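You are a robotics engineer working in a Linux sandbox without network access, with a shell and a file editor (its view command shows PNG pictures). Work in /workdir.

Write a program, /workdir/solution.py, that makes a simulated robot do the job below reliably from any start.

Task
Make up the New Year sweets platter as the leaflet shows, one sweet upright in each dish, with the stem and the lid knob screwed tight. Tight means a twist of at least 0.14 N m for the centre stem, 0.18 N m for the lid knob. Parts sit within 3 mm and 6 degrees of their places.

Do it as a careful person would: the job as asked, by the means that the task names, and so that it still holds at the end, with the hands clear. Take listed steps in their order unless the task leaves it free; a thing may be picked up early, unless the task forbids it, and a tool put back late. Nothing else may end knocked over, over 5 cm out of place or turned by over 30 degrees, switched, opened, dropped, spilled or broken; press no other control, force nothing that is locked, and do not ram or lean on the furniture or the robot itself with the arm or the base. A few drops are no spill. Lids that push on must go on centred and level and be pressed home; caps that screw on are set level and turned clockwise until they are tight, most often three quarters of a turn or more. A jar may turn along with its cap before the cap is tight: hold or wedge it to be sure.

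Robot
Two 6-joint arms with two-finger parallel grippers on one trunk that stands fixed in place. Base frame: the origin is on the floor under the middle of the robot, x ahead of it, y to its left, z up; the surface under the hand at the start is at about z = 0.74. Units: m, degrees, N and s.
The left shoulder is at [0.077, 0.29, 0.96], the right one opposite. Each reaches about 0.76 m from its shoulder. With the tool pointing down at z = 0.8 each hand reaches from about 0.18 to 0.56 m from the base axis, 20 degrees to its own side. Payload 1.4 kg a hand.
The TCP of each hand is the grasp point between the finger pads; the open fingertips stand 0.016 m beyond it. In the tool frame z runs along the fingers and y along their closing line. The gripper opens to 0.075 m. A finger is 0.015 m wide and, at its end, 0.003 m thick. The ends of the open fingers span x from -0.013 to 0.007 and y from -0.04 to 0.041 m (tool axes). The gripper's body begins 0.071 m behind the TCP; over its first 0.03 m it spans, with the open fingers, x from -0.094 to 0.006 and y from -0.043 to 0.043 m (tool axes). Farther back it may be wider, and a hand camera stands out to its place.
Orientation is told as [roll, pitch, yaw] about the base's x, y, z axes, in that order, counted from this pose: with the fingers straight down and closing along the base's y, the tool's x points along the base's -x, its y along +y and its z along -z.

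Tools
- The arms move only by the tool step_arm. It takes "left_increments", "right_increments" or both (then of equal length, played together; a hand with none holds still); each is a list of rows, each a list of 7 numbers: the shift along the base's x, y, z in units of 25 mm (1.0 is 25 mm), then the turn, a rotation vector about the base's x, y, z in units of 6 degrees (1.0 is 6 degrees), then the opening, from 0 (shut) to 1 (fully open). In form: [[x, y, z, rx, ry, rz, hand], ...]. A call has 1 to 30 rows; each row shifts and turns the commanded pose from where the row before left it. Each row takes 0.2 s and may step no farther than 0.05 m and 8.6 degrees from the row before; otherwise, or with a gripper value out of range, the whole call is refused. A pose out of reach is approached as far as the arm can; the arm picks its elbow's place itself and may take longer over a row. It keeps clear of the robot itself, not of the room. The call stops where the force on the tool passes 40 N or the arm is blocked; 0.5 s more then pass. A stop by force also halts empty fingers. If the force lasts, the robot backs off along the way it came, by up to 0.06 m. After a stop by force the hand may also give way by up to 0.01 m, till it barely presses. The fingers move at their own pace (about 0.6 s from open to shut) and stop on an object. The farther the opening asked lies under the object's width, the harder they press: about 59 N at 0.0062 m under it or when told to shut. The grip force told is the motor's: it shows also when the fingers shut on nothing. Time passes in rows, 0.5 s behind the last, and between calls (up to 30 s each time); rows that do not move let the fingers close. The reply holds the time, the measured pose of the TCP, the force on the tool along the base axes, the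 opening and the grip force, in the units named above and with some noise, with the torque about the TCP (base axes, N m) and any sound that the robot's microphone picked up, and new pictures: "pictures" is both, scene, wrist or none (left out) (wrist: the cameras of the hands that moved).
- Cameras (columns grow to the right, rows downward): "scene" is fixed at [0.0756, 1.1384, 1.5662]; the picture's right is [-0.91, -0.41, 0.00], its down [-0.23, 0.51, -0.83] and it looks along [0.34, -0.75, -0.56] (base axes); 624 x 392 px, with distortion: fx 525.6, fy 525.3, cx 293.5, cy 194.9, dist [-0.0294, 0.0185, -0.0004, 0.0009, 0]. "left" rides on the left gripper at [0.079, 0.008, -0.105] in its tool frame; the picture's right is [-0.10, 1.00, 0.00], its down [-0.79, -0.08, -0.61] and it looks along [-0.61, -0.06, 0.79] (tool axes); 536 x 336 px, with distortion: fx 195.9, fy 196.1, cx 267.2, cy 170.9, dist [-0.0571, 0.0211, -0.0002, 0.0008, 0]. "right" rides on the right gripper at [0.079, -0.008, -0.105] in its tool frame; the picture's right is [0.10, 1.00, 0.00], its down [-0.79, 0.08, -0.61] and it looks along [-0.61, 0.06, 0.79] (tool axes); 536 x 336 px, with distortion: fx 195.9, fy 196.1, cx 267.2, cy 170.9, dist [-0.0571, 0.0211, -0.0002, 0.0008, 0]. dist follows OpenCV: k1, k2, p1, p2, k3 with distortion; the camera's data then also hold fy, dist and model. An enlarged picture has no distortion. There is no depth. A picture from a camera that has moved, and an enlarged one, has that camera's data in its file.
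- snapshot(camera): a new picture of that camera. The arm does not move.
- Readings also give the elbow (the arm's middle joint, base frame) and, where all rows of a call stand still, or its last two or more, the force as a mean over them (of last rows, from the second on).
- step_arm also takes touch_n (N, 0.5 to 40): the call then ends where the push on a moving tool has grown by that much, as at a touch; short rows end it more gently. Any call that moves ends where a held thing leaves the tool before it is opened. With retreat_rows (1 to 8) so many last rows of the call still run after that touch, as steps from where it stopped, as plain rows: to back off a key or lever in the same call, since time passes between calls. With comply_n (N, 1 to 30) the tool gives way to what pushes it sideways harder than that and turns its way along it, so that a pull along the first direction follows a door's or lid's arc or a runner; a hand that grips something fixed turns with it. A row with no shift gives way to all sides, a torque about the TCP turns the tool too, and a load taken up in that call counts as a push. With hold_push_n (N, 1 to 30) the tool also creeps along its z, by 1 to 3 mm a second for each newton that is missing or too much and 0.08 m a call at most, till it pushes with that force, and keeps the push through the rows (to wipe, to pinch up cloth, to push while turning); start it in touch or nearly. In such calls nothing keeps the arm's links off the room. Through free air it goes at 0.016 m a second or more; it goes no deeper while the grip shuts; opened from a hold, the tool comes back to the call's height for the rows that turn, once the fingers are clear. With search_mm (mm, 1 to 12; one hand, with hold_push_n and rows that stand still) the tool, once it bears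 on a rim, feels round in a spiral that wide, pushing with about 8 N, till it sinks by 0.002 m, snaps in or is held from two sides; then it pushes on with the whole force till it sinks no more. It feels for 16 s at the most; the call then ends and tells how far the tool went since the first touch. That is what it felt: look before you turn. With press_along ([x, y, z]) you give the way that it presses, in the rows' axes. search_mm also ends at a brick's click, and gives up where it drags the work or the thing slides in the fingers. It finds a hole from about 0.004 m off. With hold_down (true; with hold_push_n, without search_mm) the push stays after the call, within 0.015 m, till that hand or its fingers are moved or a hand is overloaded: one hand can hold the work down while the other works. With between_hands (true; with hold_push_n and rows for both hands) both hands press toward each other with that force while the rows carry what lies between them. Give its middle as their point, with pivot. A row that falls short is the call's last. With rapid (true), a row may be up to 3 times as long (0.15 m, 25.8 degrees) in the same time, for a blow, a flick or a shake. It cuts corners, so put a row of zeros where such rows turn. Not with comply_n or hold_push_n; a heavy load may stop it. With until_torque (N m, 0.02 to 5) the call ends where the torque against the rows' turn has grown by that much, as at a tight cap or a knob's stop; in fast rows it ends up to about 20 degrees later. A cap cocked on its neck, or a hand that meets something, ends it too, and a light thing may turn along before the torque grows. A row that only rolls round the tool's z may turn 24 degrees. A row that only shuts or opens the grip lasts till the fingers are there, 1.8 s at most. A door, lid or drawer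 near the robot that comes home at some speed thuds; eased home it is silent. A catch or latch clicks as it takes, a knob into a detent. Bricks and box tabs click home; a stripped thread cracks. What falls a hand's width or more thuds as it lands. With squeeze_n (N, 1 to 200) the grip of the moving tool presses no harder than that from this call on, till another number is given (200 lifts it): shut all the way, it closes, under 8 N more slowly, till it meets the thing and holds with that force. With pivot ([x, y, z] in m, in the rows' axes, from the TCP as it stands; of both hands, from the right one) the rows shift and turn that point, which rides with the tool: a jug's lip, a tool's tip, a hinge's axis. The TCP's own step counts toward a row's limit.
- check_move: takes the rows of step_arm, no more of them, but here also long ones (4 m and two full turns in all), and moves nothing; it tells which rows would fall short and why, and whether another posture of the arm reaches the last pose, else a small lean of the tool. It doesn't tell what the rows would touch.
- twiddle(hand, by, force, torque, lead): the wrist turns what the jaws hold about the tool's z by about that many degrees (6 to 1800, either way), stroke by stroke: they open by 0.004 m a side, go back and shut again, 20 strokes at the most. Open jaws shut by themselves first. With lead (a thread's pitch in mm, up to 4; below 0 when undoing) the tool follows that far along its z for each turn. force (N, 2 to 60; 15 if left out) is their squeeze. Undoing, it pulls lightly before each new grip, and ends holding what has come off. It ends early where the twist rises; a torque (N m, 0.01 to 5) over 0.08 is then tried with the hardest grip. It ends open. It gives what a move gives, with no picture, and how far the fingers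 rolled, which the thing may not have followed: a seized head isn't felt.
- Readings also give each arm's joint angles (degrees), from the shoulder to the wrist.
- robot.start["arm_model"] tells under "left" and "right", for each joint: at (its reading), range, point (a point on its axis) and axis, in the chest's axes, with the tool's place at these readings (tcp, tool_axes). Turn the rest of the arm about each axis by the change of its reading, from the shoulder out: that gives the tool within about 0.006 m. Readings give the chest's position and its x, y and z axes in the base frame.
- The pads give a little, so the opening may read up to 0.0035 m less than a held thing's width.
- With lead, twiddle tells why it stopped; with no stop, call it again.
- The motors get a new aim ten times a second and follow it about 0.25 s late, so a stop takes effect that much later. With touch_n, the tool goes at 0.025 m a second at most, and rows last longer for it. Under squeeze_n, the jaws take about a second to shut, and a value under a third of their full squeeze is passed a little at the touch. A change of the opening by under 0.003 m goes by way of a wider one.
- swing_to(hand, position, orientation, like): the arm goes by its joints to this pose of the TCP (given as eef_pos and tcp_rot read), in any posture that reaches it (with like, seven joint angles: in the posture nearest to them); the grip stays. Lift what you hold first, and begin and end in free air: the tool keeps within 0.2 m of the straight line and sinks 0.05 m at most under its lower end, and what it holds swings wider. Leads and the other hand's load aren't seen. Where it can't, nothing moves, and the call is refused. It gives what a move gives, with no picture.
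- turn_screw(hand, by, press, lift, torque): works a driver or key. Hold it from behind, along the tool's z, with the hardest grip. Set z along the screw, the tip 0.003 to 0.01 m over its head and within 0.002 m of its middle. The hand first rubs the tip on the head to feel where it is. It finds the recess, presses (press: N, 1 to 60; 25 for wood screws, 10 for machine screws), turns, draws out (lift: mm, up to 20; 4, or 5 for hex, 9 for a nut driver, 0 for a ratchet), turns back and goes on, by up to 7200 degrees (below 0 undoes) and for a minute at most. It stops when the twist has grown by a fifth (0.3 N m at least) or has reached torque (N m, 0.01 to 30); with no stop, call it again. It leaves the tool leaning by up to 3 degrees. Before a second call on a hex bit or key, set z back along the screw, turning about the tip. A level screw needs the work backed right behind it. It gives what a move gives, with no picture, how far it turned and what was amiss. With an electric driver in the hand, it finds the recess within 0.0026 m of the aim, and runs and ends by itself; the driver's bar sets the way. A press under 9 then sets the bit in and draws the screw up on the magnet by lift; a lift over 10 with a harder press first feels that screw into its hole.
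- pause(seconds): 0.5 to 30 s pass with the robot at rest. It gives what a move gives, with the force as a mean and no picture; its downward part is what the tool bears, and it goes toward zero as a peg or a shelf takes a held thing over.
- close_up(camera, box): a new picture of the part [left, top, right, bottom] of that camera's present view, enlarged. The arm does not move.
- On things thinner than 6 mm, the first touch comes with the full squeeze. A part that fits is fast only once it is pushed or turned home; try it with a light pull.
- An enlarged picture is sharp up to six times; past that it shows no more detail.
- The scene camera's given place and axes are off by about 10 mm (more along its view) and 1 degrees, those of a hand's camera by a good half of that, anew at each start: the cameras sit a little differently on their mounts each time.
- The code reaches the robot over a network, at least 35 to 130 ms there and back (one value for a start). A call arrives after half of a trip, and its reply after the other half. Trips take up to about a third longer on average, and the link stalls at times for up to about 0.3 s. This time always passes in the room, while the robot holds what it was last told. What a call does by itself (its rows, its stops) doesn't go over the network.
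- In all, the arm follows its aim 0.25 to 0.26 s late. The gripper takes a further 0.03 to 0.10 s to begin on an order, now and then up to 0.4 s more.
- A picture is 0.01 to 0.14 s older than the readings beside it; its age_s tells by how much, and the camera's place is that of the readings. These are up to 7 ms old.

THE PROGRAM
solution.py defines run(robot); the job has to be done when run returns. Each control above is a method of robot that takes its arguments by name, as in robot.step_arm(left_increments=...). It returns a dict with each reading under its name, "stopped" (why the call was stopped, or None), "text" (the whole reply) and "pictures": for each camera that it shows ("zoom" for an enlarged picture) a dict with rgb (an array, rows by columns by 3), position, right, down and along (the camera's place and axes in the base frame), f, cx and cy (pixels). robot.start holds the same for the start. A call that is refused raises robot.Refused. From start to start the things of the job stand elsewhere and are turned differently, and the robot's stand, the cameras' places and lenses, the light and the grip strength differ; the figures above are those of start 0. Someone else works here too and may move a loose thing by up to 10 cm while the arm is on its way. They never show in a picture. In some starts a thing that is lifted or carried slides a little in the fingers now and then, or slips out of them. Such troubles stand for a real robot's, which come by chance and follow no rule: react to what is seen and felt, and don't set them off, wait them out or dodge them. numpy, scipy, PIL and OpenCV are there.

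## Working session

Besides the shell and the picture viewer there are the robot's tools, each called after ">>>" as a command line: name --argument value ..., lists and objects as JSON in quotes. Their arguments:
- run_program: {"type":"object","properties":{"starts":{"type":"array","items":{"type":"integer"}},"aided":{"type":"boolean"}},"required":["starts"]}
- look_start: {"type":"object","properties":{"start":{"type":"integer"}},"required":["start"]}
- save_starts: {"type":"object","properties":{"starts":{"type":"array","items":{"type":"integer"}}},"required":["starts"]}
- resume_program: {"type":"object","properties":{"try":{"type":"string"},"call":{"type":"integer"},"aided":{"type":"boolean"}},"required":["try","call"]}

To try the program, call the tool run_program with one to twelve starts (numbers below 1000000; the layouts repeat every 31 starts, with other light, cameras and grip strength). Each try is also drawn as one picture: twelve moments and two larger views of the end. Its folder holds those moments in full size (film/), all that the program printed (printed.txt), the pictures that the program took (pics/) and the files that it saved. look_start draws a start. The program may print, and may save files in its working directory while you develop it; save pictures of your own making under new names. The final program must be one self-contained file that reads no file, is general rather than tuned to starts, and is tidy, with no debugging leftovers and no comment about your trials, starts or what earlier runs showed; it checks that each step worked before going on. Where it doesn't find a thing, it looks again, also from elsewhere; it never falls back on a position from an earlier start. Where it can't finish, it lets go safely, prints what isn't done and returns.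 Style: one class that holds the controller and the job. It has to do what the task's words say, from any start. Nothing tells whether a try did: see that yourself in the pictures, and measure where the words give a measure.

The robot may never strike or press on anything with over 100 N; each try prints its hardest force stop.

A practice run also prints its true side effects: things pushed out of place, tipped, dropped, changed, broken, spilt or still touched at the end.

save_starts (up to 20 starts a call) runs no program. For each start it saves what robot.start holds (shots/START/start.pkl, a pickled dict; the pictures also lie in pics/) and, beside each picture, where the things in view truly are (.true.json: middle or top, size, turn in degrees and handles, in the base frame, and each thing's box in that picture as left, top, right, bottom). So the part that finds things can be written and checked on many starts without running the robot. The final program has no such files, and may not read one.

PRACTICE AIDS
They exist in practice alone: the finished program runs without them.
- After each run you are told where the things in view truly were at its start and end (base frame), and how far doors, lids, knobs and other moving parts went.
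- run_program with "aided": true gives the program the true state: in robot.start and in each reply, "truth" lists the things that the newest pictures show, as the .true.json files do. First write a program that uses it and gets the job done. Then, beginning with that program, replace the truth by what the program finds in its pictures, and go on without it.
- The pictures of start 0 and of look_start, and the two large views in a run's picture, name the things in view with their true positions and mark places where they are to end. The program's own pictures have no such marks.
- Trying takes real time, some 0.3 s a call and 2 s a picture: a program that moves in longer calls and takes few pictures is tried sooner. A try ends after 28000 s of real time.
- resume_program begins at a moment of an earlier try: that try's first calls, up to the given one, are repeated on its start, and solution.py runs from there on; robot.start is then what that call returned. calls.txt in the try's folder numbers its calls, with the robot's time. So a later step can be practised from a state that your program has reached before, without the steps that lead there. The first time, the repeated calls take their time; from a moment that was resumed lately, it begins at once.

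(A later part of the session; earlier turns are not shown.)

>>> run_program --starts '[0,1,3,6,8,9,10,12,16,17,18,19]' --aided true

```text
start 0: the program ran to its end; ended at 2960 s after 1762 calls; force stops 0; side effects: none; picture: runs/023_start0/film.png
truly, at the start (base frame, m): round platter middle [0.552, 0.022, 0.752], turned -90.0 degrees; cream petal dish middle [0.397, 0.224, 0.752], turned -10.0 degrees; jelly cup middle [0.394, 0.09, 0.756], turned -176.0 degrees; green petal dish middle [0.388, 0.342, 0.752], turned 10.0 degrees; chocolate ingot middle [0.438, -0.137, 0.755], turned 2.0 degrees; cream petal dish middle [0.522, 0.235, 0.752], turned 85.0 degrees; jelly cup middle [0.366, -0.064, 0.756], turned -170.0 degrees; green petal dish middle [0.514, 0.495, 0.752], turned -90.0 degrees; chocolate ingot middle [0.366, -0.405, 0.755], turned 99.0 degrees; cream petal dish middle [0.643, 0.217, 0.752], turned 102.0 degrees; jelly cup middle [0.38, -0.201, 0.756], turned 128.0 degrees; green petal dish middle [0.723, 0.384, 0.752], turned 88.0 degrees; chocolate ingot middle [0.399, -0.292, 0.755], turned 160.0 degrees; platter lid middle [0.634, -0.367, 0.766], turned -165.0 degrees; centre stem middle [0.63, -0.159, 0.774], turned -93.0 degrees; lid knob middle [0.394, -0.468, 0.753], turned -107.0 degrees
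truly, at the end (base frame, m): round platter middle [0.438, 0.025, 0.752], turned -88.0 degrees; cream petal dish middle [0.532, 0.297, 0.752], turned 102.0 degrees; jelly cup middle [0.401, 0.082, 0.766], turned -150.0 degrees; green petal dish middle [0.469, 0.083, 0.758], turned -29.0 degrees; chocolate ingot middle [0.371, 0.024, 0.765], turned 88.0 degrees; cream petal dish middle [0.405, -0.034, 0.758], turned 152.0 degrees; jelly cup middle [0.505, 0.027, 0.762], turned 85.0 degrees; green petal dish middle [0.37, 0.024, 0.758], turned 92.0 degrees; chocolate ingot middle [0.469, 0.085, 0.765], turned 152.0 degrees; cream petal dish middle [0.401, 0.081, 0.758], turned 32.0 degrees; jelly cup middle [0.405, -0.035, 0.766], turned 61.0 degrees; green petal dish middle [0.472, -0.032, 0.758], turned -148.0 degrees; chocolate ingot middle [0.473, -0.033, 0.765], turned -151.0 degrees; platter lid middle [0.437, 0.024, 0.786], turned 167.0 degrees; centre stem middle [0.438, 0.025, 0.79], turned -48.0 degrees; lid knob middle [0.438, 0.025, 0.829], turned 85.0 degrees
Trying again: dropped.
Trying again: dropped.
Trying again: the fingers don't get down to their place.
Trying again: the jelly cup is not where it was.
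Trying again: the fingers missed the jelly cup.
Trying again: the jelly cup is not where it was.
Trying again: dropped.
Trying again: the cream dish is not where it was.
Trying again: dropped.
Trying again: the green dish is not where it was.
Trying again: the jelly cup doesn't sit in its place.
Trying again: dropped.
Trying again: dropped.
Trying again: dropped.
Trying again: dropped.
Trying again: the lid knob doesn't go in.
Trying again: dropped.
Trying again: the lid knob doesn't go in.

start 1: the program ran to its end; ended at 2178 s after 1203 calls; force stops 0; side effects: none; picture: runs/023_start1/film.png
truly, at the start (base frame, m): round platter middle [0.555, -0.04, 0.752], turned -90.0 degrees; cream petal dish middle [0.397, 0.147, 0.752], turned 0.0 degrees; jelly cup middle [0.341, 0.055, 0.756], turned 62.0 degrees; green petal dish middle [0.393, 0.431, 0.752], turned -107.0 degrees; chocolate ingot middle [0.363, -0.022, 0.755], turned 147.0 degrees; cream petal dish middle [0.617, 0.169, 0.752], turned 169.0 degrees; jelly cup middle [0.375, -0.164, 0.756], turned 136.0 degrees; green petal dish middle [0.435, 0.297, 0.752], turned 166.0 degrees; chocolate ingot middle [0.624, -0.218, 0.755], turned 164.0 degrees; cream petal dish middle [0.768, 0.255, 0.752], turned -9.0 degrees; jelly cup middle [0.372, -0.291, 0.756], turned 63.0 degrees; green petal dish middle [0.606, 0.446, 0.752], turned 28.0 degrees; chocolate ingot middle [0.445, -0.419, 0.755], turned 103.0 degrees; platter lid middle [0.677, -0.413, 0.766], turned -1.0 degrees; centre stem middle [0.528, -0.259, 0.774], turned -131.0 degrees; lid knob middle [0.371, -0.531, 0.753], turned 115.0 degrees
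truly, at the end (base frame, m): round platter middle [0.418, -0.032, 0.752], turned -93.0 degrees; cream petal dish middle [0.484, -0.035, 0.758], turned -93.0 degrees; jelly cup middle [0.385, 0.027, 0.766], turned -165.0 degrees; green petal dish middle [0.448, -0.092, 0.758], turned -152.0 degrees; chocolate ingot middle [0.453, 0.025, 0.765], turned -32.0 degrees; cream petal dish middle [0.387, 0.027, 0.758], turned 28.0 degrees; jelly cup middle [0.381, -0.089, 0.766], turned 14.0 degrees; green petal dish middle [0.351, -0.028, 0.758], turned 88.0 degrees; chocolate ingot middle [0.449, -0.092, 0.765], turned -152.0 degrees; cream petal dish middle [0.382, -0.088, 0.758], turned 148.0 degrees; jelly cup middle [0.487, -0.037, 0.766], turned 151.0 degrees; green petal dish middle [0.454, 0.025, 0.758], turned -32.0 degrees; chocolate ingot middle [0.351, -0.031, 0.765], turned -93.0 degrees; platter lid middle [0.417, -0.031, 0.786], turned 139.0 degrees; centre stem middle [0.418, -0.032, 0.79], turned -22.0 degrees; lid knob middle [0.359, 0.001, 0.812], turned -119.0 degrees
Trying again: dropped.
Trying again: dropped.
Trying again: dropped.
Trying again: the chocolate ingot doesn't sit in its place.
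Trying again: dropped.
Trying again: the lid doesn't sit in its place.
Trying again: the lid doesn't sit in its place.
Trying again: stopped in row 10 (right hand): the held thing left the tool; the commanded pose is now the measured one.
Trying again: the lid knob doesn't sit in its place.
Trying again: the lid knob doesn't go in.
Trying again: the lid knob is not where it was.

start 3: the program ran to its end; ended at 3122 s after 1756 calls; force stops 0; side effects: none; picture: runs/023_start3/film.png
truly, at the start (base frame, m): round platter middle [0.447, -0.031, 0.752], turned -91.0 degrees; cream petal dish middle [0.302, 0.204, 0.752], turned 179.0 degrees; jelly cup middle [0.261, 0.049, 0.756], turned -29.0 degrees; green petal dish middle [0.285, 0.341, 0.752], turned 166.0 degrees; chocolate ingot middle [0.248, -0.042, 0.755], turned -91.0 degrees; cream petal dish middle [0.447, 0.21, 0.752], turned 90.0 degrees; jelly cup middle [0.261, -0.178, 0.756], turned -152.0 degrees; green petal dish middle [0.418, 0.355, 0.752], turned 90.0 degrees; chocolate ingot middle [0.333, -0.544, 0.755], turned -76.0 degrees; cream petal dish middle [0.555, 0.175, 0.752], turned 90.0 degrees; jelly cup middle [0.28, -0.272, 0.756], turned -127.0 degrees; green petal dish middle [0.575, 0.365, 0.752], turned 139.0 degrees; chocolate ingot middle [0.294, -0.358, 0.755], turned 21.0 degrees; platter lid middle [0.465, -0.365, 0.766], turned -90.0 degrees; centre stem middle [0.679, -0.304, 0.774], turned 123.0 degrees; lid knob middle [0.304, -0.416, 0.753], turned 174.0 degrees
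truly, at the end (base frame, m): round platter middle [0.428, 0.014, 0.752], turned -90.0 degrees; cream petal dish middle [0.496, 0.015, 0.758], turned -90.0 degrees; jelly cup middle [0.495, 0.013, 0.766], turned -11.0 degrees; green petal dish middle [0.461, -0.046, 0.758], turned -150.0 degrees; chocolate ingot middle [0.339, -0.007, 0.765], turned -75.0 degrees; cream petal dish middle [0.394, 0.071, 0.758], turned 30.0 degrees; jelly cup middle [0.393, 0.072, 0.766], turned -168.0 degrees; green petal dish middle [0.461, 0.072, 0.758], turned -30.0 degrees; chocolate ingot middle [0.405, 0.032, 0.785], turned 86.0 degrees; cream petal dish middle [0.395, -0.043, 0.758], turned 150.0 degrees; jelly cup middle [0.39, -0.05, 0.766], turned 173.0 degrees; green petal dish middle [0.36, 0.013, 0.758], turned 90.0 degrees; chocolate ingot middle [0.461, 0.072, 0.765], turned 153.0 degrees; platter lid middle [0.432, -0.119, 0.783], turned -9.0 degrees; lid knob middle [0.439, -0.365, 0.753], turned -97.0 degrees; leaflet middle [0.694, -0.04, 0.873], turned -90.0 degrees
Trying again: dropped.
Trying again: dropped.
Trying again: dropped.
Trying again: dropped.
Trying again: dropped.
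Trying again: dropped.
Trying again: dropped.
Trying again: the chocolate ingot doesn't sit in its place.
Trying again: the fingers don't get down to their place.
Trying again: dropped.
Trying again: the fingers don't get down to their place.
Trying again: the chocolate ingot doesn't sit in its place.
Trying again: dropped.
Trying again: dropped.
Trying again: the lid knob doesn't go in.
Trying again: the lid knob doesn't go in.
Trying again: stopped in row 10 (right hand): the held thing left the tool; the commanded pose is now the measured one.
CAPPED

start 6: the program ran to its end; ended at 3415 s after 2003 calls; force stops 0; side effects: none; picture: runs/023_start6/film.png
truly, at the start (base frame, m): round platter middle [0.505, 0.013, 0.752], turned -91.0 degrees; cream petal dish middle [0.331, 0.216, 0.752], turned 144.0 degrees; jelly cup middle [0.324, 0.075, 0.756], turned -106.0 degrees; green petal dish middle [0.363, 0.42, 0.752], turned 82.0 degrees; chocolate ingot middle [0.308, -0.013, 0.755], turned 16.0 degrees; cream petal dish middle [0.512, 0.223, 0.752], turned -12.0 degrees; jelly cup middle [0.31, -0.228, 0.756], turned -55.0 degrees; green petal dish middle [0.474, 0.412, 0.752], turned -91.0 degrees; chocolate ingot middle [0.392, -0.164, 0.755], turned -84.0 degrees; cream petal dish middle [0.736, 0.301, 0.752], turned 86.0 degrees; jelly cup middle [0.303, -0.11, 0.756], turned 45.0 degrees; green petal dish middle [0.633, 0.488, 0.752], turned -79.0 degrees; chocolate ingot middle [0.327, -0.336, 0.755], turned -101.0 degrees; platter lid middle [0.571, -0.41, 0.766], turned -166.0 degrees; centre stem middle [0.492, -0.189, 0.774], turned 17.0 degrees; lid knob middle [0.309, -0.435, 0.753], turned 106.0 degrees
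truly, at the end (base frame, m): round platter middle [0.419, 0.023, 0.752], turned -93.0 degrees; cream petal dish middle [0.485, 0.02, 0.758], turned -93.0 degrees; jelly cup middle [0.387, 0.081, 0.766], turned -90.0 degrees; green petal dish middle [0.456, 0.08, 0.758], turned -33.0 degrees; chocolate ingot middle [0.353, 0.024, 0.765], turned -92.0 degrees; cream petal dish middle [0.535, 0.126, 0.76], turned -46.0 degrees; green petal dish middle [0.449, -0.036, 0.758], turned -153.0 degrees; chocolate ingot middle [0.449, -0.038, 0.765], turned -155.0 degrees; cream petal dish middle [0.389, 0.083, 0.758], turned 28.0 degrees; jelly cup middle [0.382, -0.036, 0.762], turned 56.0 degrees; green petal dish middle [0.352, 0.027, 0.758], turned 88.0 degrees; platter lid middle [0.421, 0.025, 0.794], turned -25.0 degrees; centre stem middle [0.419, 0.023, 0.79], turned 106.0 degrees; lid knob middle [0.308, -0.433, 0.753], turned 117.0 degrees
Trying again: dropped.
Trying again: dropped.
Trying again: dropped.
Trying again: dropped.
Trying again: dropped.
Trying again: dropped.
Trying again: the jelly cup doesn't sit in its place.
Trying again: dropped.
Trying again: the chocolate ingot doesn't sit in its place.
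Trying again: the lid doesn't sit in its place.
Trying again: the lid doesn't sit in its place.
Trying again: the lid has been moved.
Trying again: the lid has been moved.
Trying again: dropped.
Trying again: the lid knob doesn't go in.
Trying again: dropped.
Trying again: stopped in row 8 (right hand): the arm was blocked; the commanded pose is now the measured one.
Trying again: stopped in row 9 (right hand): the arm was blocked; the commanded pose is now the measured one.
Trying again: the lid knob doesn't go in.
Trying again: the lid knob doesn't go in.
CAPPED

start 8: the program ran to its end; ended at 2314 s after 1251 calls; force stops 0; side effects: ny ingot2 broken; picture: runs/023_start8/film.png
truly, at the start (base frame, m): round platter middle [0.555, 0.06, 0.752], turned -90.0 degrees; cream petal dish middle [0.404, 0.273, 0.752], turned -28.0 degrees; jelly cup middle [0.381, 0.156, 0.756], turned 19.0 degrees; green petal dish middle [0.39, 0.416, 0.752], turned -92.0 degrees; chocolate ingot middle [0.376, 0.079, 0.755], turned -130.0 degrees; cream petal dish middle [0.538, 0.283, 0.752], turned 85.0 degrees; jelly cup middle [0.368, -0.049, 0.756], turned 22.0 degrees; green petal dish middle [0.518, 0.426, 0.752], turned 129.0 degrees; chocolate ingot middle [0.584, -0.115, 0.755], turned 172.0 degrees; cream petal dish middle [0.654, 0.343, 0.752], turned -179.0 degrees; jelly cup middle [0.39, -0.462, 0.756], turned 60.0 degrees; green petal dish middle [0.695, 0.505, 0.752], turned -38.0 degrees; chocolate ingot middle [0.357, -0.371, 0.755], turned 58.0 degrees; platter lid middle [0.605, -0.345, 0.766], turned -133.0 degrees; centre stem middle [0.662, -0.117, 0.774], turned -110.0 degrees; lid knob middle [0.441, -0.13, 0.753], turned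 46.0 degrees
truly, at the end (base frame, m): round platter middle [0.445, 0.057, 0.752], turned -88.0 degrees; cream petal dish middle [0.512, 0.059, 0.758], turned -87.0 degrees; jelly cup middle [0.45, 0.203, 0.758], turned 29.0 degrees; green petal dish middle [0.475, 0.117, 0.758], turned -28.0 degrees; chocolate ingot middle [0.486, 0.138, 0.79], turned -33.0 degrees; cream petal dish middle [0.408, 0.113, 0.758], turned 32.0 degrees; jelly cup middle [0.511, 0.052, 0.766], turned -69.0 degrees; green petal dish middle [0.379, 0.055, 0.758], turned 93.0 degrees; chocolate ingot middle [0.584, -0.115, 0.755], turned 172.0 degrees; cream petal dish middle [0.486, 0.131, 0.783], turned -87.0 degrees; jelly cup middle [0.409, 0.114, 0.766], turned 131.0 degrees; green petal dish middle [0.48, 0.001, 0.758], turned -148.0 degrees; chocolate ingot middle [0.436, -0.212, 0.745], turned 66.0 degrees; platter lid middle [0.446, 0.06, 0.8], turned -49.0 degrees; centre stem middle [0.641, -0.154, 0.752], turned -19.0 degrees; lid knob middle [0.458, 0.007, 0.82], turned 53.0 degrees
Trying again: dropped.
Trying again: stopped in row 10 (left hand): the held thing left the tool; the commanded pose is now the measured one.
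Trying again: dropped.
Trying again: dropped.
Trying again: dropped.
Trying again: dropped.
Trying again: the jelly cup doesn't sit in its place.
Trying again: dropped.
Trying again: dropped.
Trying again: the fingers don't get down to their place.
Trying again: the fingers don't get down to their place.
Trying again: the fingers don't get down to their place.
Trying again: the fingers don't get down to their place.
Trying again: the fingers don't get down to their place.
Trying again: the fingers don't get down to their place.
Trying again: the fingers don't get down to their place.
Trying again: the fingers don't get down to their place.
Trying again: the fingers don't get down to their place.
Trying again: the fingers don't get down to their place.
Trying again: the fingers don't get down to their place.
Trying again: the fingers don't get down to their place.
Trying again: the fingers don't get down to their place.
Trying again: the fingers don't get down to their place.
Trying again: the fingers don't get down to their place.
Trying again: the fingers don't get down to their place.
Trying again: the fingers don't get down to their place.
Trying again: the fingers don't get down to their place.
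Trying again: the chocolate ingot doesn't sit in its place.
Trying again: the chocolate ingot has been moved.
Trying again: the fingers don't get down to their place.
Trying again: the chocolate ingot has been moved.
Trying again: the fingers don't get down to their place.
Trying again: the chocolate ingot has been moved.
Trying again: the lid doesn't sit in its place.
Trying again: the lid is not where it was.
Trying again: dropped.
Trying again: the fingers missed the lid knob.
Trying again: the fingers missed the lid knob.
Trying again: the fingers missed the lid knob.
Trying again: the fingers missed the lid knob.
Trying again: the fingers missed the lid knob.
Trying again: the fingers missed the lid knob.
Trying again: the fingers missed the lid knob.
Trying again: the fingers missed the lid knob.
Trying again: the lid knob has been moved.
Trying again: the fingers missed the lid knob.

start 9: the program ran to its end; ended at 3287 s after 2095 calls; force stops 0; side effects: none; picture: runs/023_start9/film.png
truly, at the start (base frame, m): round platter middle [0.505, -0.04, 0.752], turned -90.0 degrees; cream petal dish middle [0.364, 0.22, 0.752], turned -156.0 degrees; jelly cup middle [0.33, 0.106, 0.756], turned -38.0 degrees; green petal dish middle [0.354, 0.393, 0.752], turned 59.0 degrees; chocolate ingot middle [0.318, 0.011, 0.755], turned 5.0 degrees; cream petal dish middle [0.491, 0.169, 0.752], turned 92.0 degrees; jelly cup middle [0.316, -0.095, 0.756], turned -100.0 degrees; green petal dish middle [0.482, 0.427, 0.752], turned -83.0 degrees; chocolate ingot middle [0.334, -0.244, 0.755], turned 7.0 degrees; cream petal dish middle [0.599, 0.174, 0.752], turned 95.0 degrees; jelly cup middle [0.538, -0.199, 0.756], turned 2.0 degrees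; green petal dish middle [0.635, 0.314, 0.752], turned -99.0 degrees; chocolate ingot middle [0.297, -0.503, 0.755], turned 118.0 degrees; platter lid middle [0.515, -0.365, 0.766], turned -90.0 degrees; centre stem middle [0.593, -0.19, 0.774], turned -84.0 degrees; lid knob middle [0.344, -0.314, 0.753], turned 11.0 degrees
truly, at the end (base frame, m): round platter middle [0.411, -0.008, 0.752], turned -93.0 degrees; cream petal dish middle [0.478, -0.012, 0.758], turned -94.0 degrees; jelly cup middle [0.381, 0.05, 0.766], turned 82.0 degrees; green petal dish middle [0.447, 0.047, 0.758], turned -33.0 degrees; chocolate ingot middle [0.381, -0.084, 0.766], turned 53.0 degrees; cream petal dish middle [0.38, 0.051, 0.758], turned 27.0 degrees; jelly cup middle [0.481, -0.016, 0.766], turned -118.0 degrees; green petal dish middle [0.344, -0.004, 0.758], turned 87.0 degrees; chocolate ingot middle [0.343, -0.007, 0.765], turned 86.0 degrees; cream petal dish middle [0.376, -0.063, 0.758], turned 147.0 degrees; jelly cup middle [0.368, -0.055, 0.766], turned -75.0 degrees; green petal dish middle [0.441, -0.069, 0.758], turned -153.0 degrees; chocolate ingot middle [0.45, 0.045, 0.765], turned -34.0 degrees; platter lid middle [0.504, 0.04, 0.791], turned -13.0 degrees; centre stem middle [0.411, -0.008, 0.79], turned 140.0 degrees; lid knob middle [0.446, -0.192, 0.753], turned -82.0 degrees
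Trying again: dropped.
Trying again: dropped.
Trying again: dropped.
Trying again: dropped.
Trying again: dropped.
Trying again: the fingers missed the chocolate ingot.
Trying again: dropped.
Trying again: the lid knob doesn't go in.
Trying again: dropped.
Trying again: the fingers don't get down to their place.
Trying again: the fingers don't get down to their place.
Trying again: the fingers don't get down to their place.
Trying again: the fingers don't get down to their place.
Trying again: the fingers don't get down to their place.
Trying again: the fingers don't get down to their place.
Trying again: the lid knob doesn't go in.
Trying again: the lid knob doesn't go in.
Trying again: the lid knob doesn't go in.
CAPPED

start 10: the program ran to its end; ended at 2066 s after 1253 calls; force stops 0; side effects: none; picture: runs/023_start10/film.png
truly, at the start (base frame, m): round platter middle [0.497, 0.016, 0.752], turned -98.0 degrees; cream petal dish middle [0.343, 0.26, 0.752], turned 6.0 degrees; jelly cup middle [0.321, 0.064, 0.756], turned -108.0 degrees; green petal dish middle [0.352, 0.389, 0.752], turned -148.0 degrees; chocolate ingot middle [0.307, 0.166, 0.755], turned 179.0 degrees; cream petal dish middle [0.494, 0.237, 0.752], turned 84.0 degrees; jelly cup middle [0.362, -0.164, 0.756], turned 72.0 degrees; green petal dish middle [0.493, 0.367, 0.752], turned -93.0 degrees; chocolate ingot middle [0.286, -0.062, 0.755], turned 69.0 degrees; cream petal dish middle [0.605, 0.225, 0.752], turned 90.0 degrees; jelly cup middle [0.322, -0.47, 0.756], turned -125.0 degrees; green petal dish middle [0.719, 0.378, 0.752], turned 143.0 degrees; chocolate ingot middle [0.307, -0.388, 0.755], turned 152.0 degrees; platter lid middle [0.512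, -0.349, 0.766], turned 5.0 degrees; centre stem middle [0.549, -0.16, 0.774], turned -27.0 degrees; lid knob middle [0.3, -0.257, 0.753], turned 166.0 degrees
truly, at the end (base frame, m): round platter middle [0.434, 0.029, 0.752], turned -101.0 degrees; cream petal dish middle [0.499, 0.016, 0.758], turned -101.0 degrees; jelly cup middle [0.411, 0.092, 0.766], turned 48.0 degrees; green petal dish middle [0.368, 0.042, 0.758], turned 80.0 degrees; chocolate ingot middle [0.458, -0.034, 0.765], turned 19.0 degrees; cream petal dish middle [0.411, 0.092, 0.758], turned 19.0 degrees; jelly cup middle [0.5, 0.015, 0.766], turned 106.0 degrees; green petal dish middle [0.477, 0.079, 0.758], turned -41.0 degrees; chocolate ingot middle [0.476, 0.079, 0.765], turned 141.0 degrees; cream petal dish middle [0.39, -0.021, 0.758], turned 139.0 degrees; jelly cup middle [0.389, -0.022, 0.766], turned -123.0 degrees; green petal dish middle [0.455, -0.035, 0.758], turned -160.0 degrees; chocolate ingot middle [0.368, 0.041, 0.765], turned -100.0 degrees; platter lid middle [0.433, 0.028, 0.786], turned 119.0 degrees; centre stem middle [0.434, 0.029, 0.79], turned 71.0 degrees; lid knob middle [0.434, 0.029, 0.829], turned -128.0 degrees
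Trying again: dropped.
Trying again: dropped.
Trying again: dropped.
Trying again: dropped.
Trying again: dropped.
Trying again: dropped.
Trying again: the lid knob doesn't go in.

start 12: the program ran to its end; ended at 2128 s after 1095 calls; force stops 0; side effects: none; picture: runs/023_start12/film.png
truly, at the start (base frame, m): round platter middle [0.485, 0.024, 0.752], turned -88.0 degrees; cream petal dish middle [0.304, 0.271, 0.752], turned -80.0 degrees; jelly cup middle [0.307, 0.114, 0.756], turned -2.0 degrees; green petal dish middle [0.358, 0.44, 0.752], turned -178.0 degrees; chocolate ingot middle [0.313, -0.137, 0.755], turned -73.0 degrees; cream petal dish middle [0.457, 0.231, 0.752], turned -69.0 degrees; jelly cup middle [0.32, 0.017, 0.756], turned 3.0 degrees; green petal dish middle [0.509, 0.395, 0.752], turned -103.0 degrees; chocolate ingot middle [0.515, -0.175, 0.755], turned -122.0 degrees; cream petal dish middle [0.605, 0.225, 0.752], turned 90.0 degrees; jelly cup middle [0.294, -0.251, 0.756], turned 59.0 degrees; green petal dish middle [0.7, 0.416, 0.752], turned 86.0 degrees; chocolate ingot middle [0.276, -0.327, 0.755], turned 118.0 degrees; platter lid middle [0.544, -0.369, 0.766], turned -2.0 degrees; centre stem middle [0.45, -0.213, 0.774], turned -143.0 degrees; lid knob middle [0.352, -0.391, 0.753], turned 128.0 degrees
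truly, at the end (base frame, m): round platter middle [0.424, 0.026, 0.752], turned -90.0 degrees; cream petal dish middle [0.391, 0.081, 0.758], turned 30.0 degrees; jelly cup middle [0.491, 0.023, 0.766], turned 75.0 degrees; green petal dish middle [0.357, 0.026, 0.758], turned 90.0 degrees; chocolate ingot middle [0.458, 0.083, 0.765], turned -30.0 degrees; cream petal dish middle [0.49, 0.026, 0.758], turned -90.0 degrees; jelly cup middle [0.39, 0.082, 0.766], turned 17.0 degrees; green petal dish middle [0.456, 0.083, 0.758], turned -30.0 degrees; chocolate ingot middle [0.356, 0.026, 0.765], turned -89.0 degrees; cream petal dish middle [0.39, -0.032, 0.758], turned 150.0 degrees; jelly cup middle [0.389, -0.032, 0.766], turned -5.0 degrees; green petal dish middle [0.457, -0.033, 0.758], turned -151.0 degrees; chocolate ingot middle [0.457, -0.036, 0.765], turned -151.0 degrees; platter lid middle [0.424, 0.025, 0.782], turned 121.0 degrees; centre stem middle [0.505, -0.242, 0.752], turned 92.0 degrees; lid knob middle [0.424, 0.023, 0.82], turned -37.0 degrees
Trying again: dropped.
Trying again: dropped.
Trying again: stopped in row 10 (right hand): the held thing left the tool; the commanded pose is now the measured one.
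Trying again: dropped.
Trying again: dropped.
Trying again: dropped.
Trying again: the fingers don't get down to their place.
Trying again: the fingers don't get down to their place.
Trying again: the green dish is not where it was.
Trying again: dropped.
Trying again: stopped in row 10 (right hand): the held thing left the tool; the commanded pose is now the measured one.
Trying again: stopped in row 10 (left hand): the held thing left the tool; the commanded pose is now the measured one.
Trying again: the lid knob doesn't sit in its place.
Trying again: dropped.

start 16: the program ran to its end; ended at 2367 s after 1449 calls; force stops 0; side effects: none; picture: runs/023_start16/film.png
truly, at the start (base frame, m): round platter middle [0.455, 0.16, 0.752], turned -90.0 degrees; cream petal dish middle [0.332, 0.374, 0.752], turned 97.0 degrees; jelly cup middle [0.265, 0.265, 0.756], turned -102.0 degrees; green petal dish middle [0.294, 0.525, 0.752], turned -31.0 degrees; chocolate ingot middle [0.287, 0.181, 0.755], turned 9.0 degrees; cream petal dish middle [0.454, 0.359, 0.752], turned 88.0 degrees; jelly cup middle [0.297, 0.069, 0.756], turned -92.0 degrees; green petal dish middle [0.44, 0.563, 0.752], turned -95.0 degrees; chocolate ingot middle [0.518, -0.103, 0.755], turned -38.0 degrees; cream petal dish middle [0.555, 0.375, 0.752], turned 90.0 degrees; jelly cup middle [0.311, -0.019, 0.756], turned 145.0 degrees; green petal dish middle [0.673, 0.495, 0.752], turned 113.0 degrees; chocolate ingot middle [0.381, -0.106, 0.755], turned -113.0 degrees; platter lid middle [0.493, -0.27, 0.766], turned 178.0 degrees; centre stem middle [0.473, -0.038, 0.774], turned 123.0 degrees; lid knob middle [0.237, -0.236, 0.753], turned -115.0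 degrees
truly, at the end (base frame, m): round platter middle [0.405, 0.038, 0.752], turned -88.0 degrees; cream petal dish middle [0.373, -0.02, 0.758], turned 152.0 degrees; jelly cup middle [0.368, 0.094, 0.766], turned -25.0 degrees; green petal dish middle [0.435, 0.098, 0.758], turned -27.0 degrees; chocolate ingot middle [0.435, 0.098, 0.765], turned -28.0 degrees; cream petal dish middle [0.471, 0.042, 0.758], turned -88.0 degrees; jelly cup middle [0.474, 0.042, 0.767], turned -80.0 degrees; green petal dish middle [0.337, 0.037, 0.758], turned 92.0 degrees; chocolate ingot middle [0.439, -0.02, 0.765], turned 33.0 degrees; cream petal dish middle [0.368, 0.094, 0.758], turned 32.0 degrees; jelly cup middle [0.362, -0.016, 0.766], turned 7.0 degrees; green petal dish middle [0.44, -0.019, 0.758], turned -148.0 degrees; chocolate ingot middle [0.336, 0.033, 0.765], turned -89.0 degrees; platter lid middle [0.488, -0.082, 0.787], turned -134.0 degrees; centre stem middle [0.405, 0.038, 0.79], turned 113.0 degrees; lid knob middle [0.405, 0.038, 0.829], turned -8.0 degrees
Trying again: dropped.
Trying again: dropped.
Trying again: dropped.
Trying again: dropped.
Trying again: the chocolate ingot doesn't sit in its place.
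Trying again: dropped.
Trying again: dropped.
Trying again: the lid knob doesn't go in.
Trying again: the lid knob doesn't go in.

start 17: the program ran to its end; ended at 3366 s after 2407 calls; force stops 0; side effects: none; picture: runs/023_start17/film.png
truly, at the start (base frame, m): round platter middle [0.539, 0.094, 0.752], turned -96.0 degrees; cream petal dish middle [0.402, 0.3, 0.752], turned 177.0 degrees; jelly cup middle [0.532, 0.453, 0.756], turned 28.0 degrees; green petal dish middle [0.418, 0.43, 0.752], turned -119.0 degrees; chocolate ingot middle [0.359, 0.065, 0.755], turned -44.0 degrees; cream petal dish middle [0.55, 0.321, 0.752], turned 96.0 degrees; jelly cup middle [0.353, -0.014, 0.756], turned 60.0 degrees; green petal dish middle [0.517, 0.573, 0.752], turned 155.0 degrees; chocolate ingot middle [0.52, -0.082, 0.755], turned -17.0 degrees; cream petal dish middle [0.655, 0.325, 0.752], turned 90.0 degrees; jelly cup middle [0.605, -0.083, 0.756], turned -127.0 degrees; green petal dish middle [0.735, 0.542, 0.752], turned -136.0 degrees; chocolate ingot middle [0.388, -0.204, 0.755], turned -156.0 degrees; platter lid middle [0.583, -0.339, 0.766], turned 3.0 degrees; centre stem middle [0.676, -0.144, 0.774], turned 52.0 degrees; lid knob middle [0.418, -0.366, 0.753], turned -41.0 degrees
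truly, at the end (base frame, m): round platter middle [0.428, 0.044, 0.752], turned -95.0 degrees; cream petal dish middle [0.494, 0.038, 0.758], turned -96.0 degrees; jelly cup middle [0.498, 0.051, 0.766], turned -79.0 degrees; green petal dish middle [0.362, 0.049, 0.758], turned 85.0 degrees; chocolate ingot middle [0.357, 0.183, 0.755], turned 10.0 degrees; cream petal dish middle [0.401, 0.103, 0.758], turned 25.0 degrees; jelly cup middle [0.403, 0.101, 0.766], turned 6.0 degrees; green petal dish middle [0.467, 0.098, 0.758], turned -35.0 degrees; chocolate ingot middle [0.549, -0.048, 0.755], turned 28.0 degrees; cream petal dish middle [0.39, -0.012, 0.758], turned 146.0 degrees; jelly cup middle [0.389, -0.014, 0.766], turned -119.0 degrees; green petal dish middle [0.455, -0.016, 0.758], turned -155.0 degrees; chocolate ingot middle [0.388, -0.204, 0.755], turned -156.0 degrees; platter lid middle [0.428, 0.043, 0.786], turned -177.0 degrees; centre stem middle [0.428, 0.044, 0.79], turned -95.0 degrees; lid knob middle [0.485, -0.335, 0.753], turned -161.0 degrees
Trying again: the jelly cup is not where it was.
Trying again: dropped.
Trying again: dropped.
Trying again: dropped.
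Trying again: dropped.
Trying again: dropped.
Trying again: dropped.
Trying again: the jelly cup doesn't sit in its place.
Trying again: dropped.
Trying again: the chocolate ingot is not where it was.
Trying again: the fingers don't get down to their place.
Trying again: the chocolate ingot is not where it was.
Trying again: the fingers don't get down to their place.
Trying again: the fingers don't get down to their place.
Trying again: the fingers don't get down to their place.
Trying again: the fingers don't get down to their place.
Trying again: the fingers don't get down to their place.
Trying again: the fingers don't get down to their place.
Trying again: the fingers don't get down to their place.
Trying again: the fingers don't get down to their place.
Trying again: the fingers don't get down to their place.
Trying again: the fingers don't get down to their place.
Trying again: the lid is not where it was.
Trying again: the platter is not where it was.
Trying again: the lid doesn't sit in its place.
Trying again: dropped.
Trying again: dropped.
Trying again: the lid knob doesn't go in.
Trying again: the lid knob doesn't go in.
CAPPED

start 18: the program ran to its end; ended at 2592 s after 1505 calls; force stops 0; side effects: none; picture: runs/023_start18/film.png
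truly, at the start (base frame, m): round platter middle [0.605, 0.02, 0.752], turned -93.0 degrees; cream petal dish middle [0.444, 0.256, 0.752], turned -154.0 degrees; jelly cup middle [0.423, 0.08, 0.756], turned 167.0 degrees; green petal dish middle [0.448, 0.42, 0.752], turned -161.0 degrees; chocolate ingot middle [0.404, -0.038, 0.755], turned 87.0 degrees; cream petal dish middle [0.572, 0.214, 0.752], turned 93.0 degrees; jelly cup middle [0.525, -0.17, 0.756], turned 94.0 degrees; green petal dish middle [0.575, 0.389, 0.752], turned -97.0 degrees; chocolate ingot middle [0.414, -0.13, 0.755], turned -149.0 degrees; cream petal dish middle [0.697, 0.228, 0.752], turned 97.0 degrees; jelly cup middle [0.368, -0.233, 0.756], turned -107.0 degrees; green petal dish middle [0.703, 0.379, 0.752], turned -178.0 degrees; chocolate ingot middle [0.411, -0.307, 0.755], turned -158.0 degrees; platter lid middle [0.604, -0.351, 0.766], turned -78.0 degrees; centre stem middle [0.624, -0.146, 0.774], turned -150.0 degrees; lid knob middle [0.428, -0.431, 0.753], turned -138.0 degrees
truly, at the end (base frame, m): round platter middle [0.467, 0.029, 0.752], turned -89.0 degrees; cream petal dish middle [0.534, 0.028, 0.758], turned -89.0 degrees; jelly cup middle [0.533, 0.031, 0.766], turned -159.0 degrees; green petal dish middle [0.4, 0.027, 0.758], turned 90.0 degrees; chocolate ingot middle [0.501, -0.029, 0.765], turned -151.0 degrees; cream petal dish middle [0.432, 0.086, 0.758], turned 31.0 degrees; jelly cup middle [0.432, 0.086, 0.766], turned 151.0 degrees; green petal dish middle [0.501, 0.087, 0.758], turned -29.0 degrees; chocolate ingot middle [0.4, 0.026, 0.765], turned -91.0 degrees; cream petal dish middle [0.433, -0.029, 0.758], turned 151.0 degrees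; jelly cup middle [0.433, -0.03, 0.766], turned -141.0 degrees; green petal dish middle [0.5, -0.028, 0.758], turned -149.0 degrees; chocolate ingot middle [0.499, 0.087, 0.765], turned 152.0 degrees; platter lid middle [0.466, 0.028, 0.786], turned -65.0 degrees; centre stem middle [0.467, 0.029, 0.79], turned -173.0 degrees; lid knob middle [0.467, 0.029, 0.829], turned -113.0 degrees
Trying again: dropped.
Trying again: dropped.
Trying again: dropped.
Trying again: dropped.
Trying again: the fingers don't get down to their place.
Trying again: the cream dish has been moved.
Trying again: the fingers don't get down to their place.
Trying again: the cream dish has been moved.
Trying again: the fingers don't get down to their place.
Trying again: dropped.
Trying again: dropped.
Trying again: dropped.
Trying again: dropped.
Trying again: dropped.
Trying again: stopped in row 10 (right hand): the held thing left the tool; the commanded pose is now the measured one.
Trying again: the lid knob doesn't go in.

start 19: the program ran to its end; ended at 3215 s after 2056 calls; force stops 0; side effects: none; picture: runs/023_start19/film.png
truly, at the start (base frame, m): round platter middle [0.539, 0.014, 0.752], turned -90.0 degrees; cream petal dish middle [0.396, 0.245, 0.752], turned 110.0 degrees; jelly cup middle [0.369, -0.003, 0.756], turned 53.0 degrees; green petal dish middle [0.402, 0.42, 0.752], turned -94.0 degrees; chocolate ingot middle [0.484, -0.154, 0.755], turned -64.0 degrees; cream petal dish middle [0.524, 0.229, 0.752], turned 87.0 degrees; jelly cup middle [0.621, -0.19, 0.756], turned -78.0 degrees; green petal dish middle [0.526, 0.365, 0.752], turned -90.0 degrees; chocolate ingot middle [0.387, -0.19, 0.755], turned -100.0 degrees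; cream petal dish middle [0.66, 0.306, 0.752], turned -62.0 degrees; jelly cup middle [0.477, -0.351, 0.756], turned 109.0 degrees; green petal dish middle [0.693, 0.483, 0.752], turned -78.0 degrees; chocolate ingot middle [0.361, -0.356, 0.755], turned 121.0 degrees; platter lid middle [0.707, -0.407, 0.766], turned 140.0 degrees; centre stem middle [0.452, -0.284, 0.774], turned 53.0 degrees; lid knob middle [0.389, -0.496, 0.753], turned -55.0 degrees
truly, at the end (base frame, m): round platter middle [0.484, -0.099, 0.752], turned -95.0 degrees; cream petal dish middle [0.456, -0.037, 0.758], turned 25.0 degrees; jelly cup middle [0.455, -0.034, 0.766], turned 24.0 degrees; green petal dish middle [0.522, -0.043, 0.758], turned -35.0 degrees; chocolate ingot middle [0.508, -0.151, 0.765], turned -164.0 degrees; cream petal dish middle [0.446, -0.152, 0.758], turned 145.0 degrees; jelly cup middle [0.456, -0.149, 0.766], turned -36.0 degrees; green petal dish middle [0.417, -0.091, 0.758], turned 85.0 degrees; chocolate ingot middle [0.416, -0.092, 0.765], turned -95.0 degrees; cream petal dish middle [0.551, -0.105, 0.758], turned -95.0 degrees; jelly cup middle [0.618, -0.062, 0.758], turned -44.0 degrees; green petal dish middle [0.511, -0.16, 0.758], turned -155.0 degrees; chocolate ingot middle [0.521, -0.041, 0.765], turned 146.0 degrees; platter lid middle [0.554, -0.18, 0.793], turned -129.0 degrees; centre stem middle [0.484, -0.099, 0.79], turned 155.0 degrees; lid knob middle [0.436, -0.438, 0.753], turned -39.0 degrees
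Trying again: dropped.
Trying again: the cream dish is not where it was.
Trying again: dropped.
Trying again: dropped.
Trying again: dropped.
Trying again: the lid has been moved.
Trying again: dropped.
Trying again: the platter is not where it was.
Trying again: the lid is not where it was.
Trying again: the lid knob doesn't go in.
Trying again: the lid knob doesn't go in.
Trying again: dropped.
Trying again: the lid knob doesn't go in.
Trying again: the lid knob doesn't go in.
CAPPED
```

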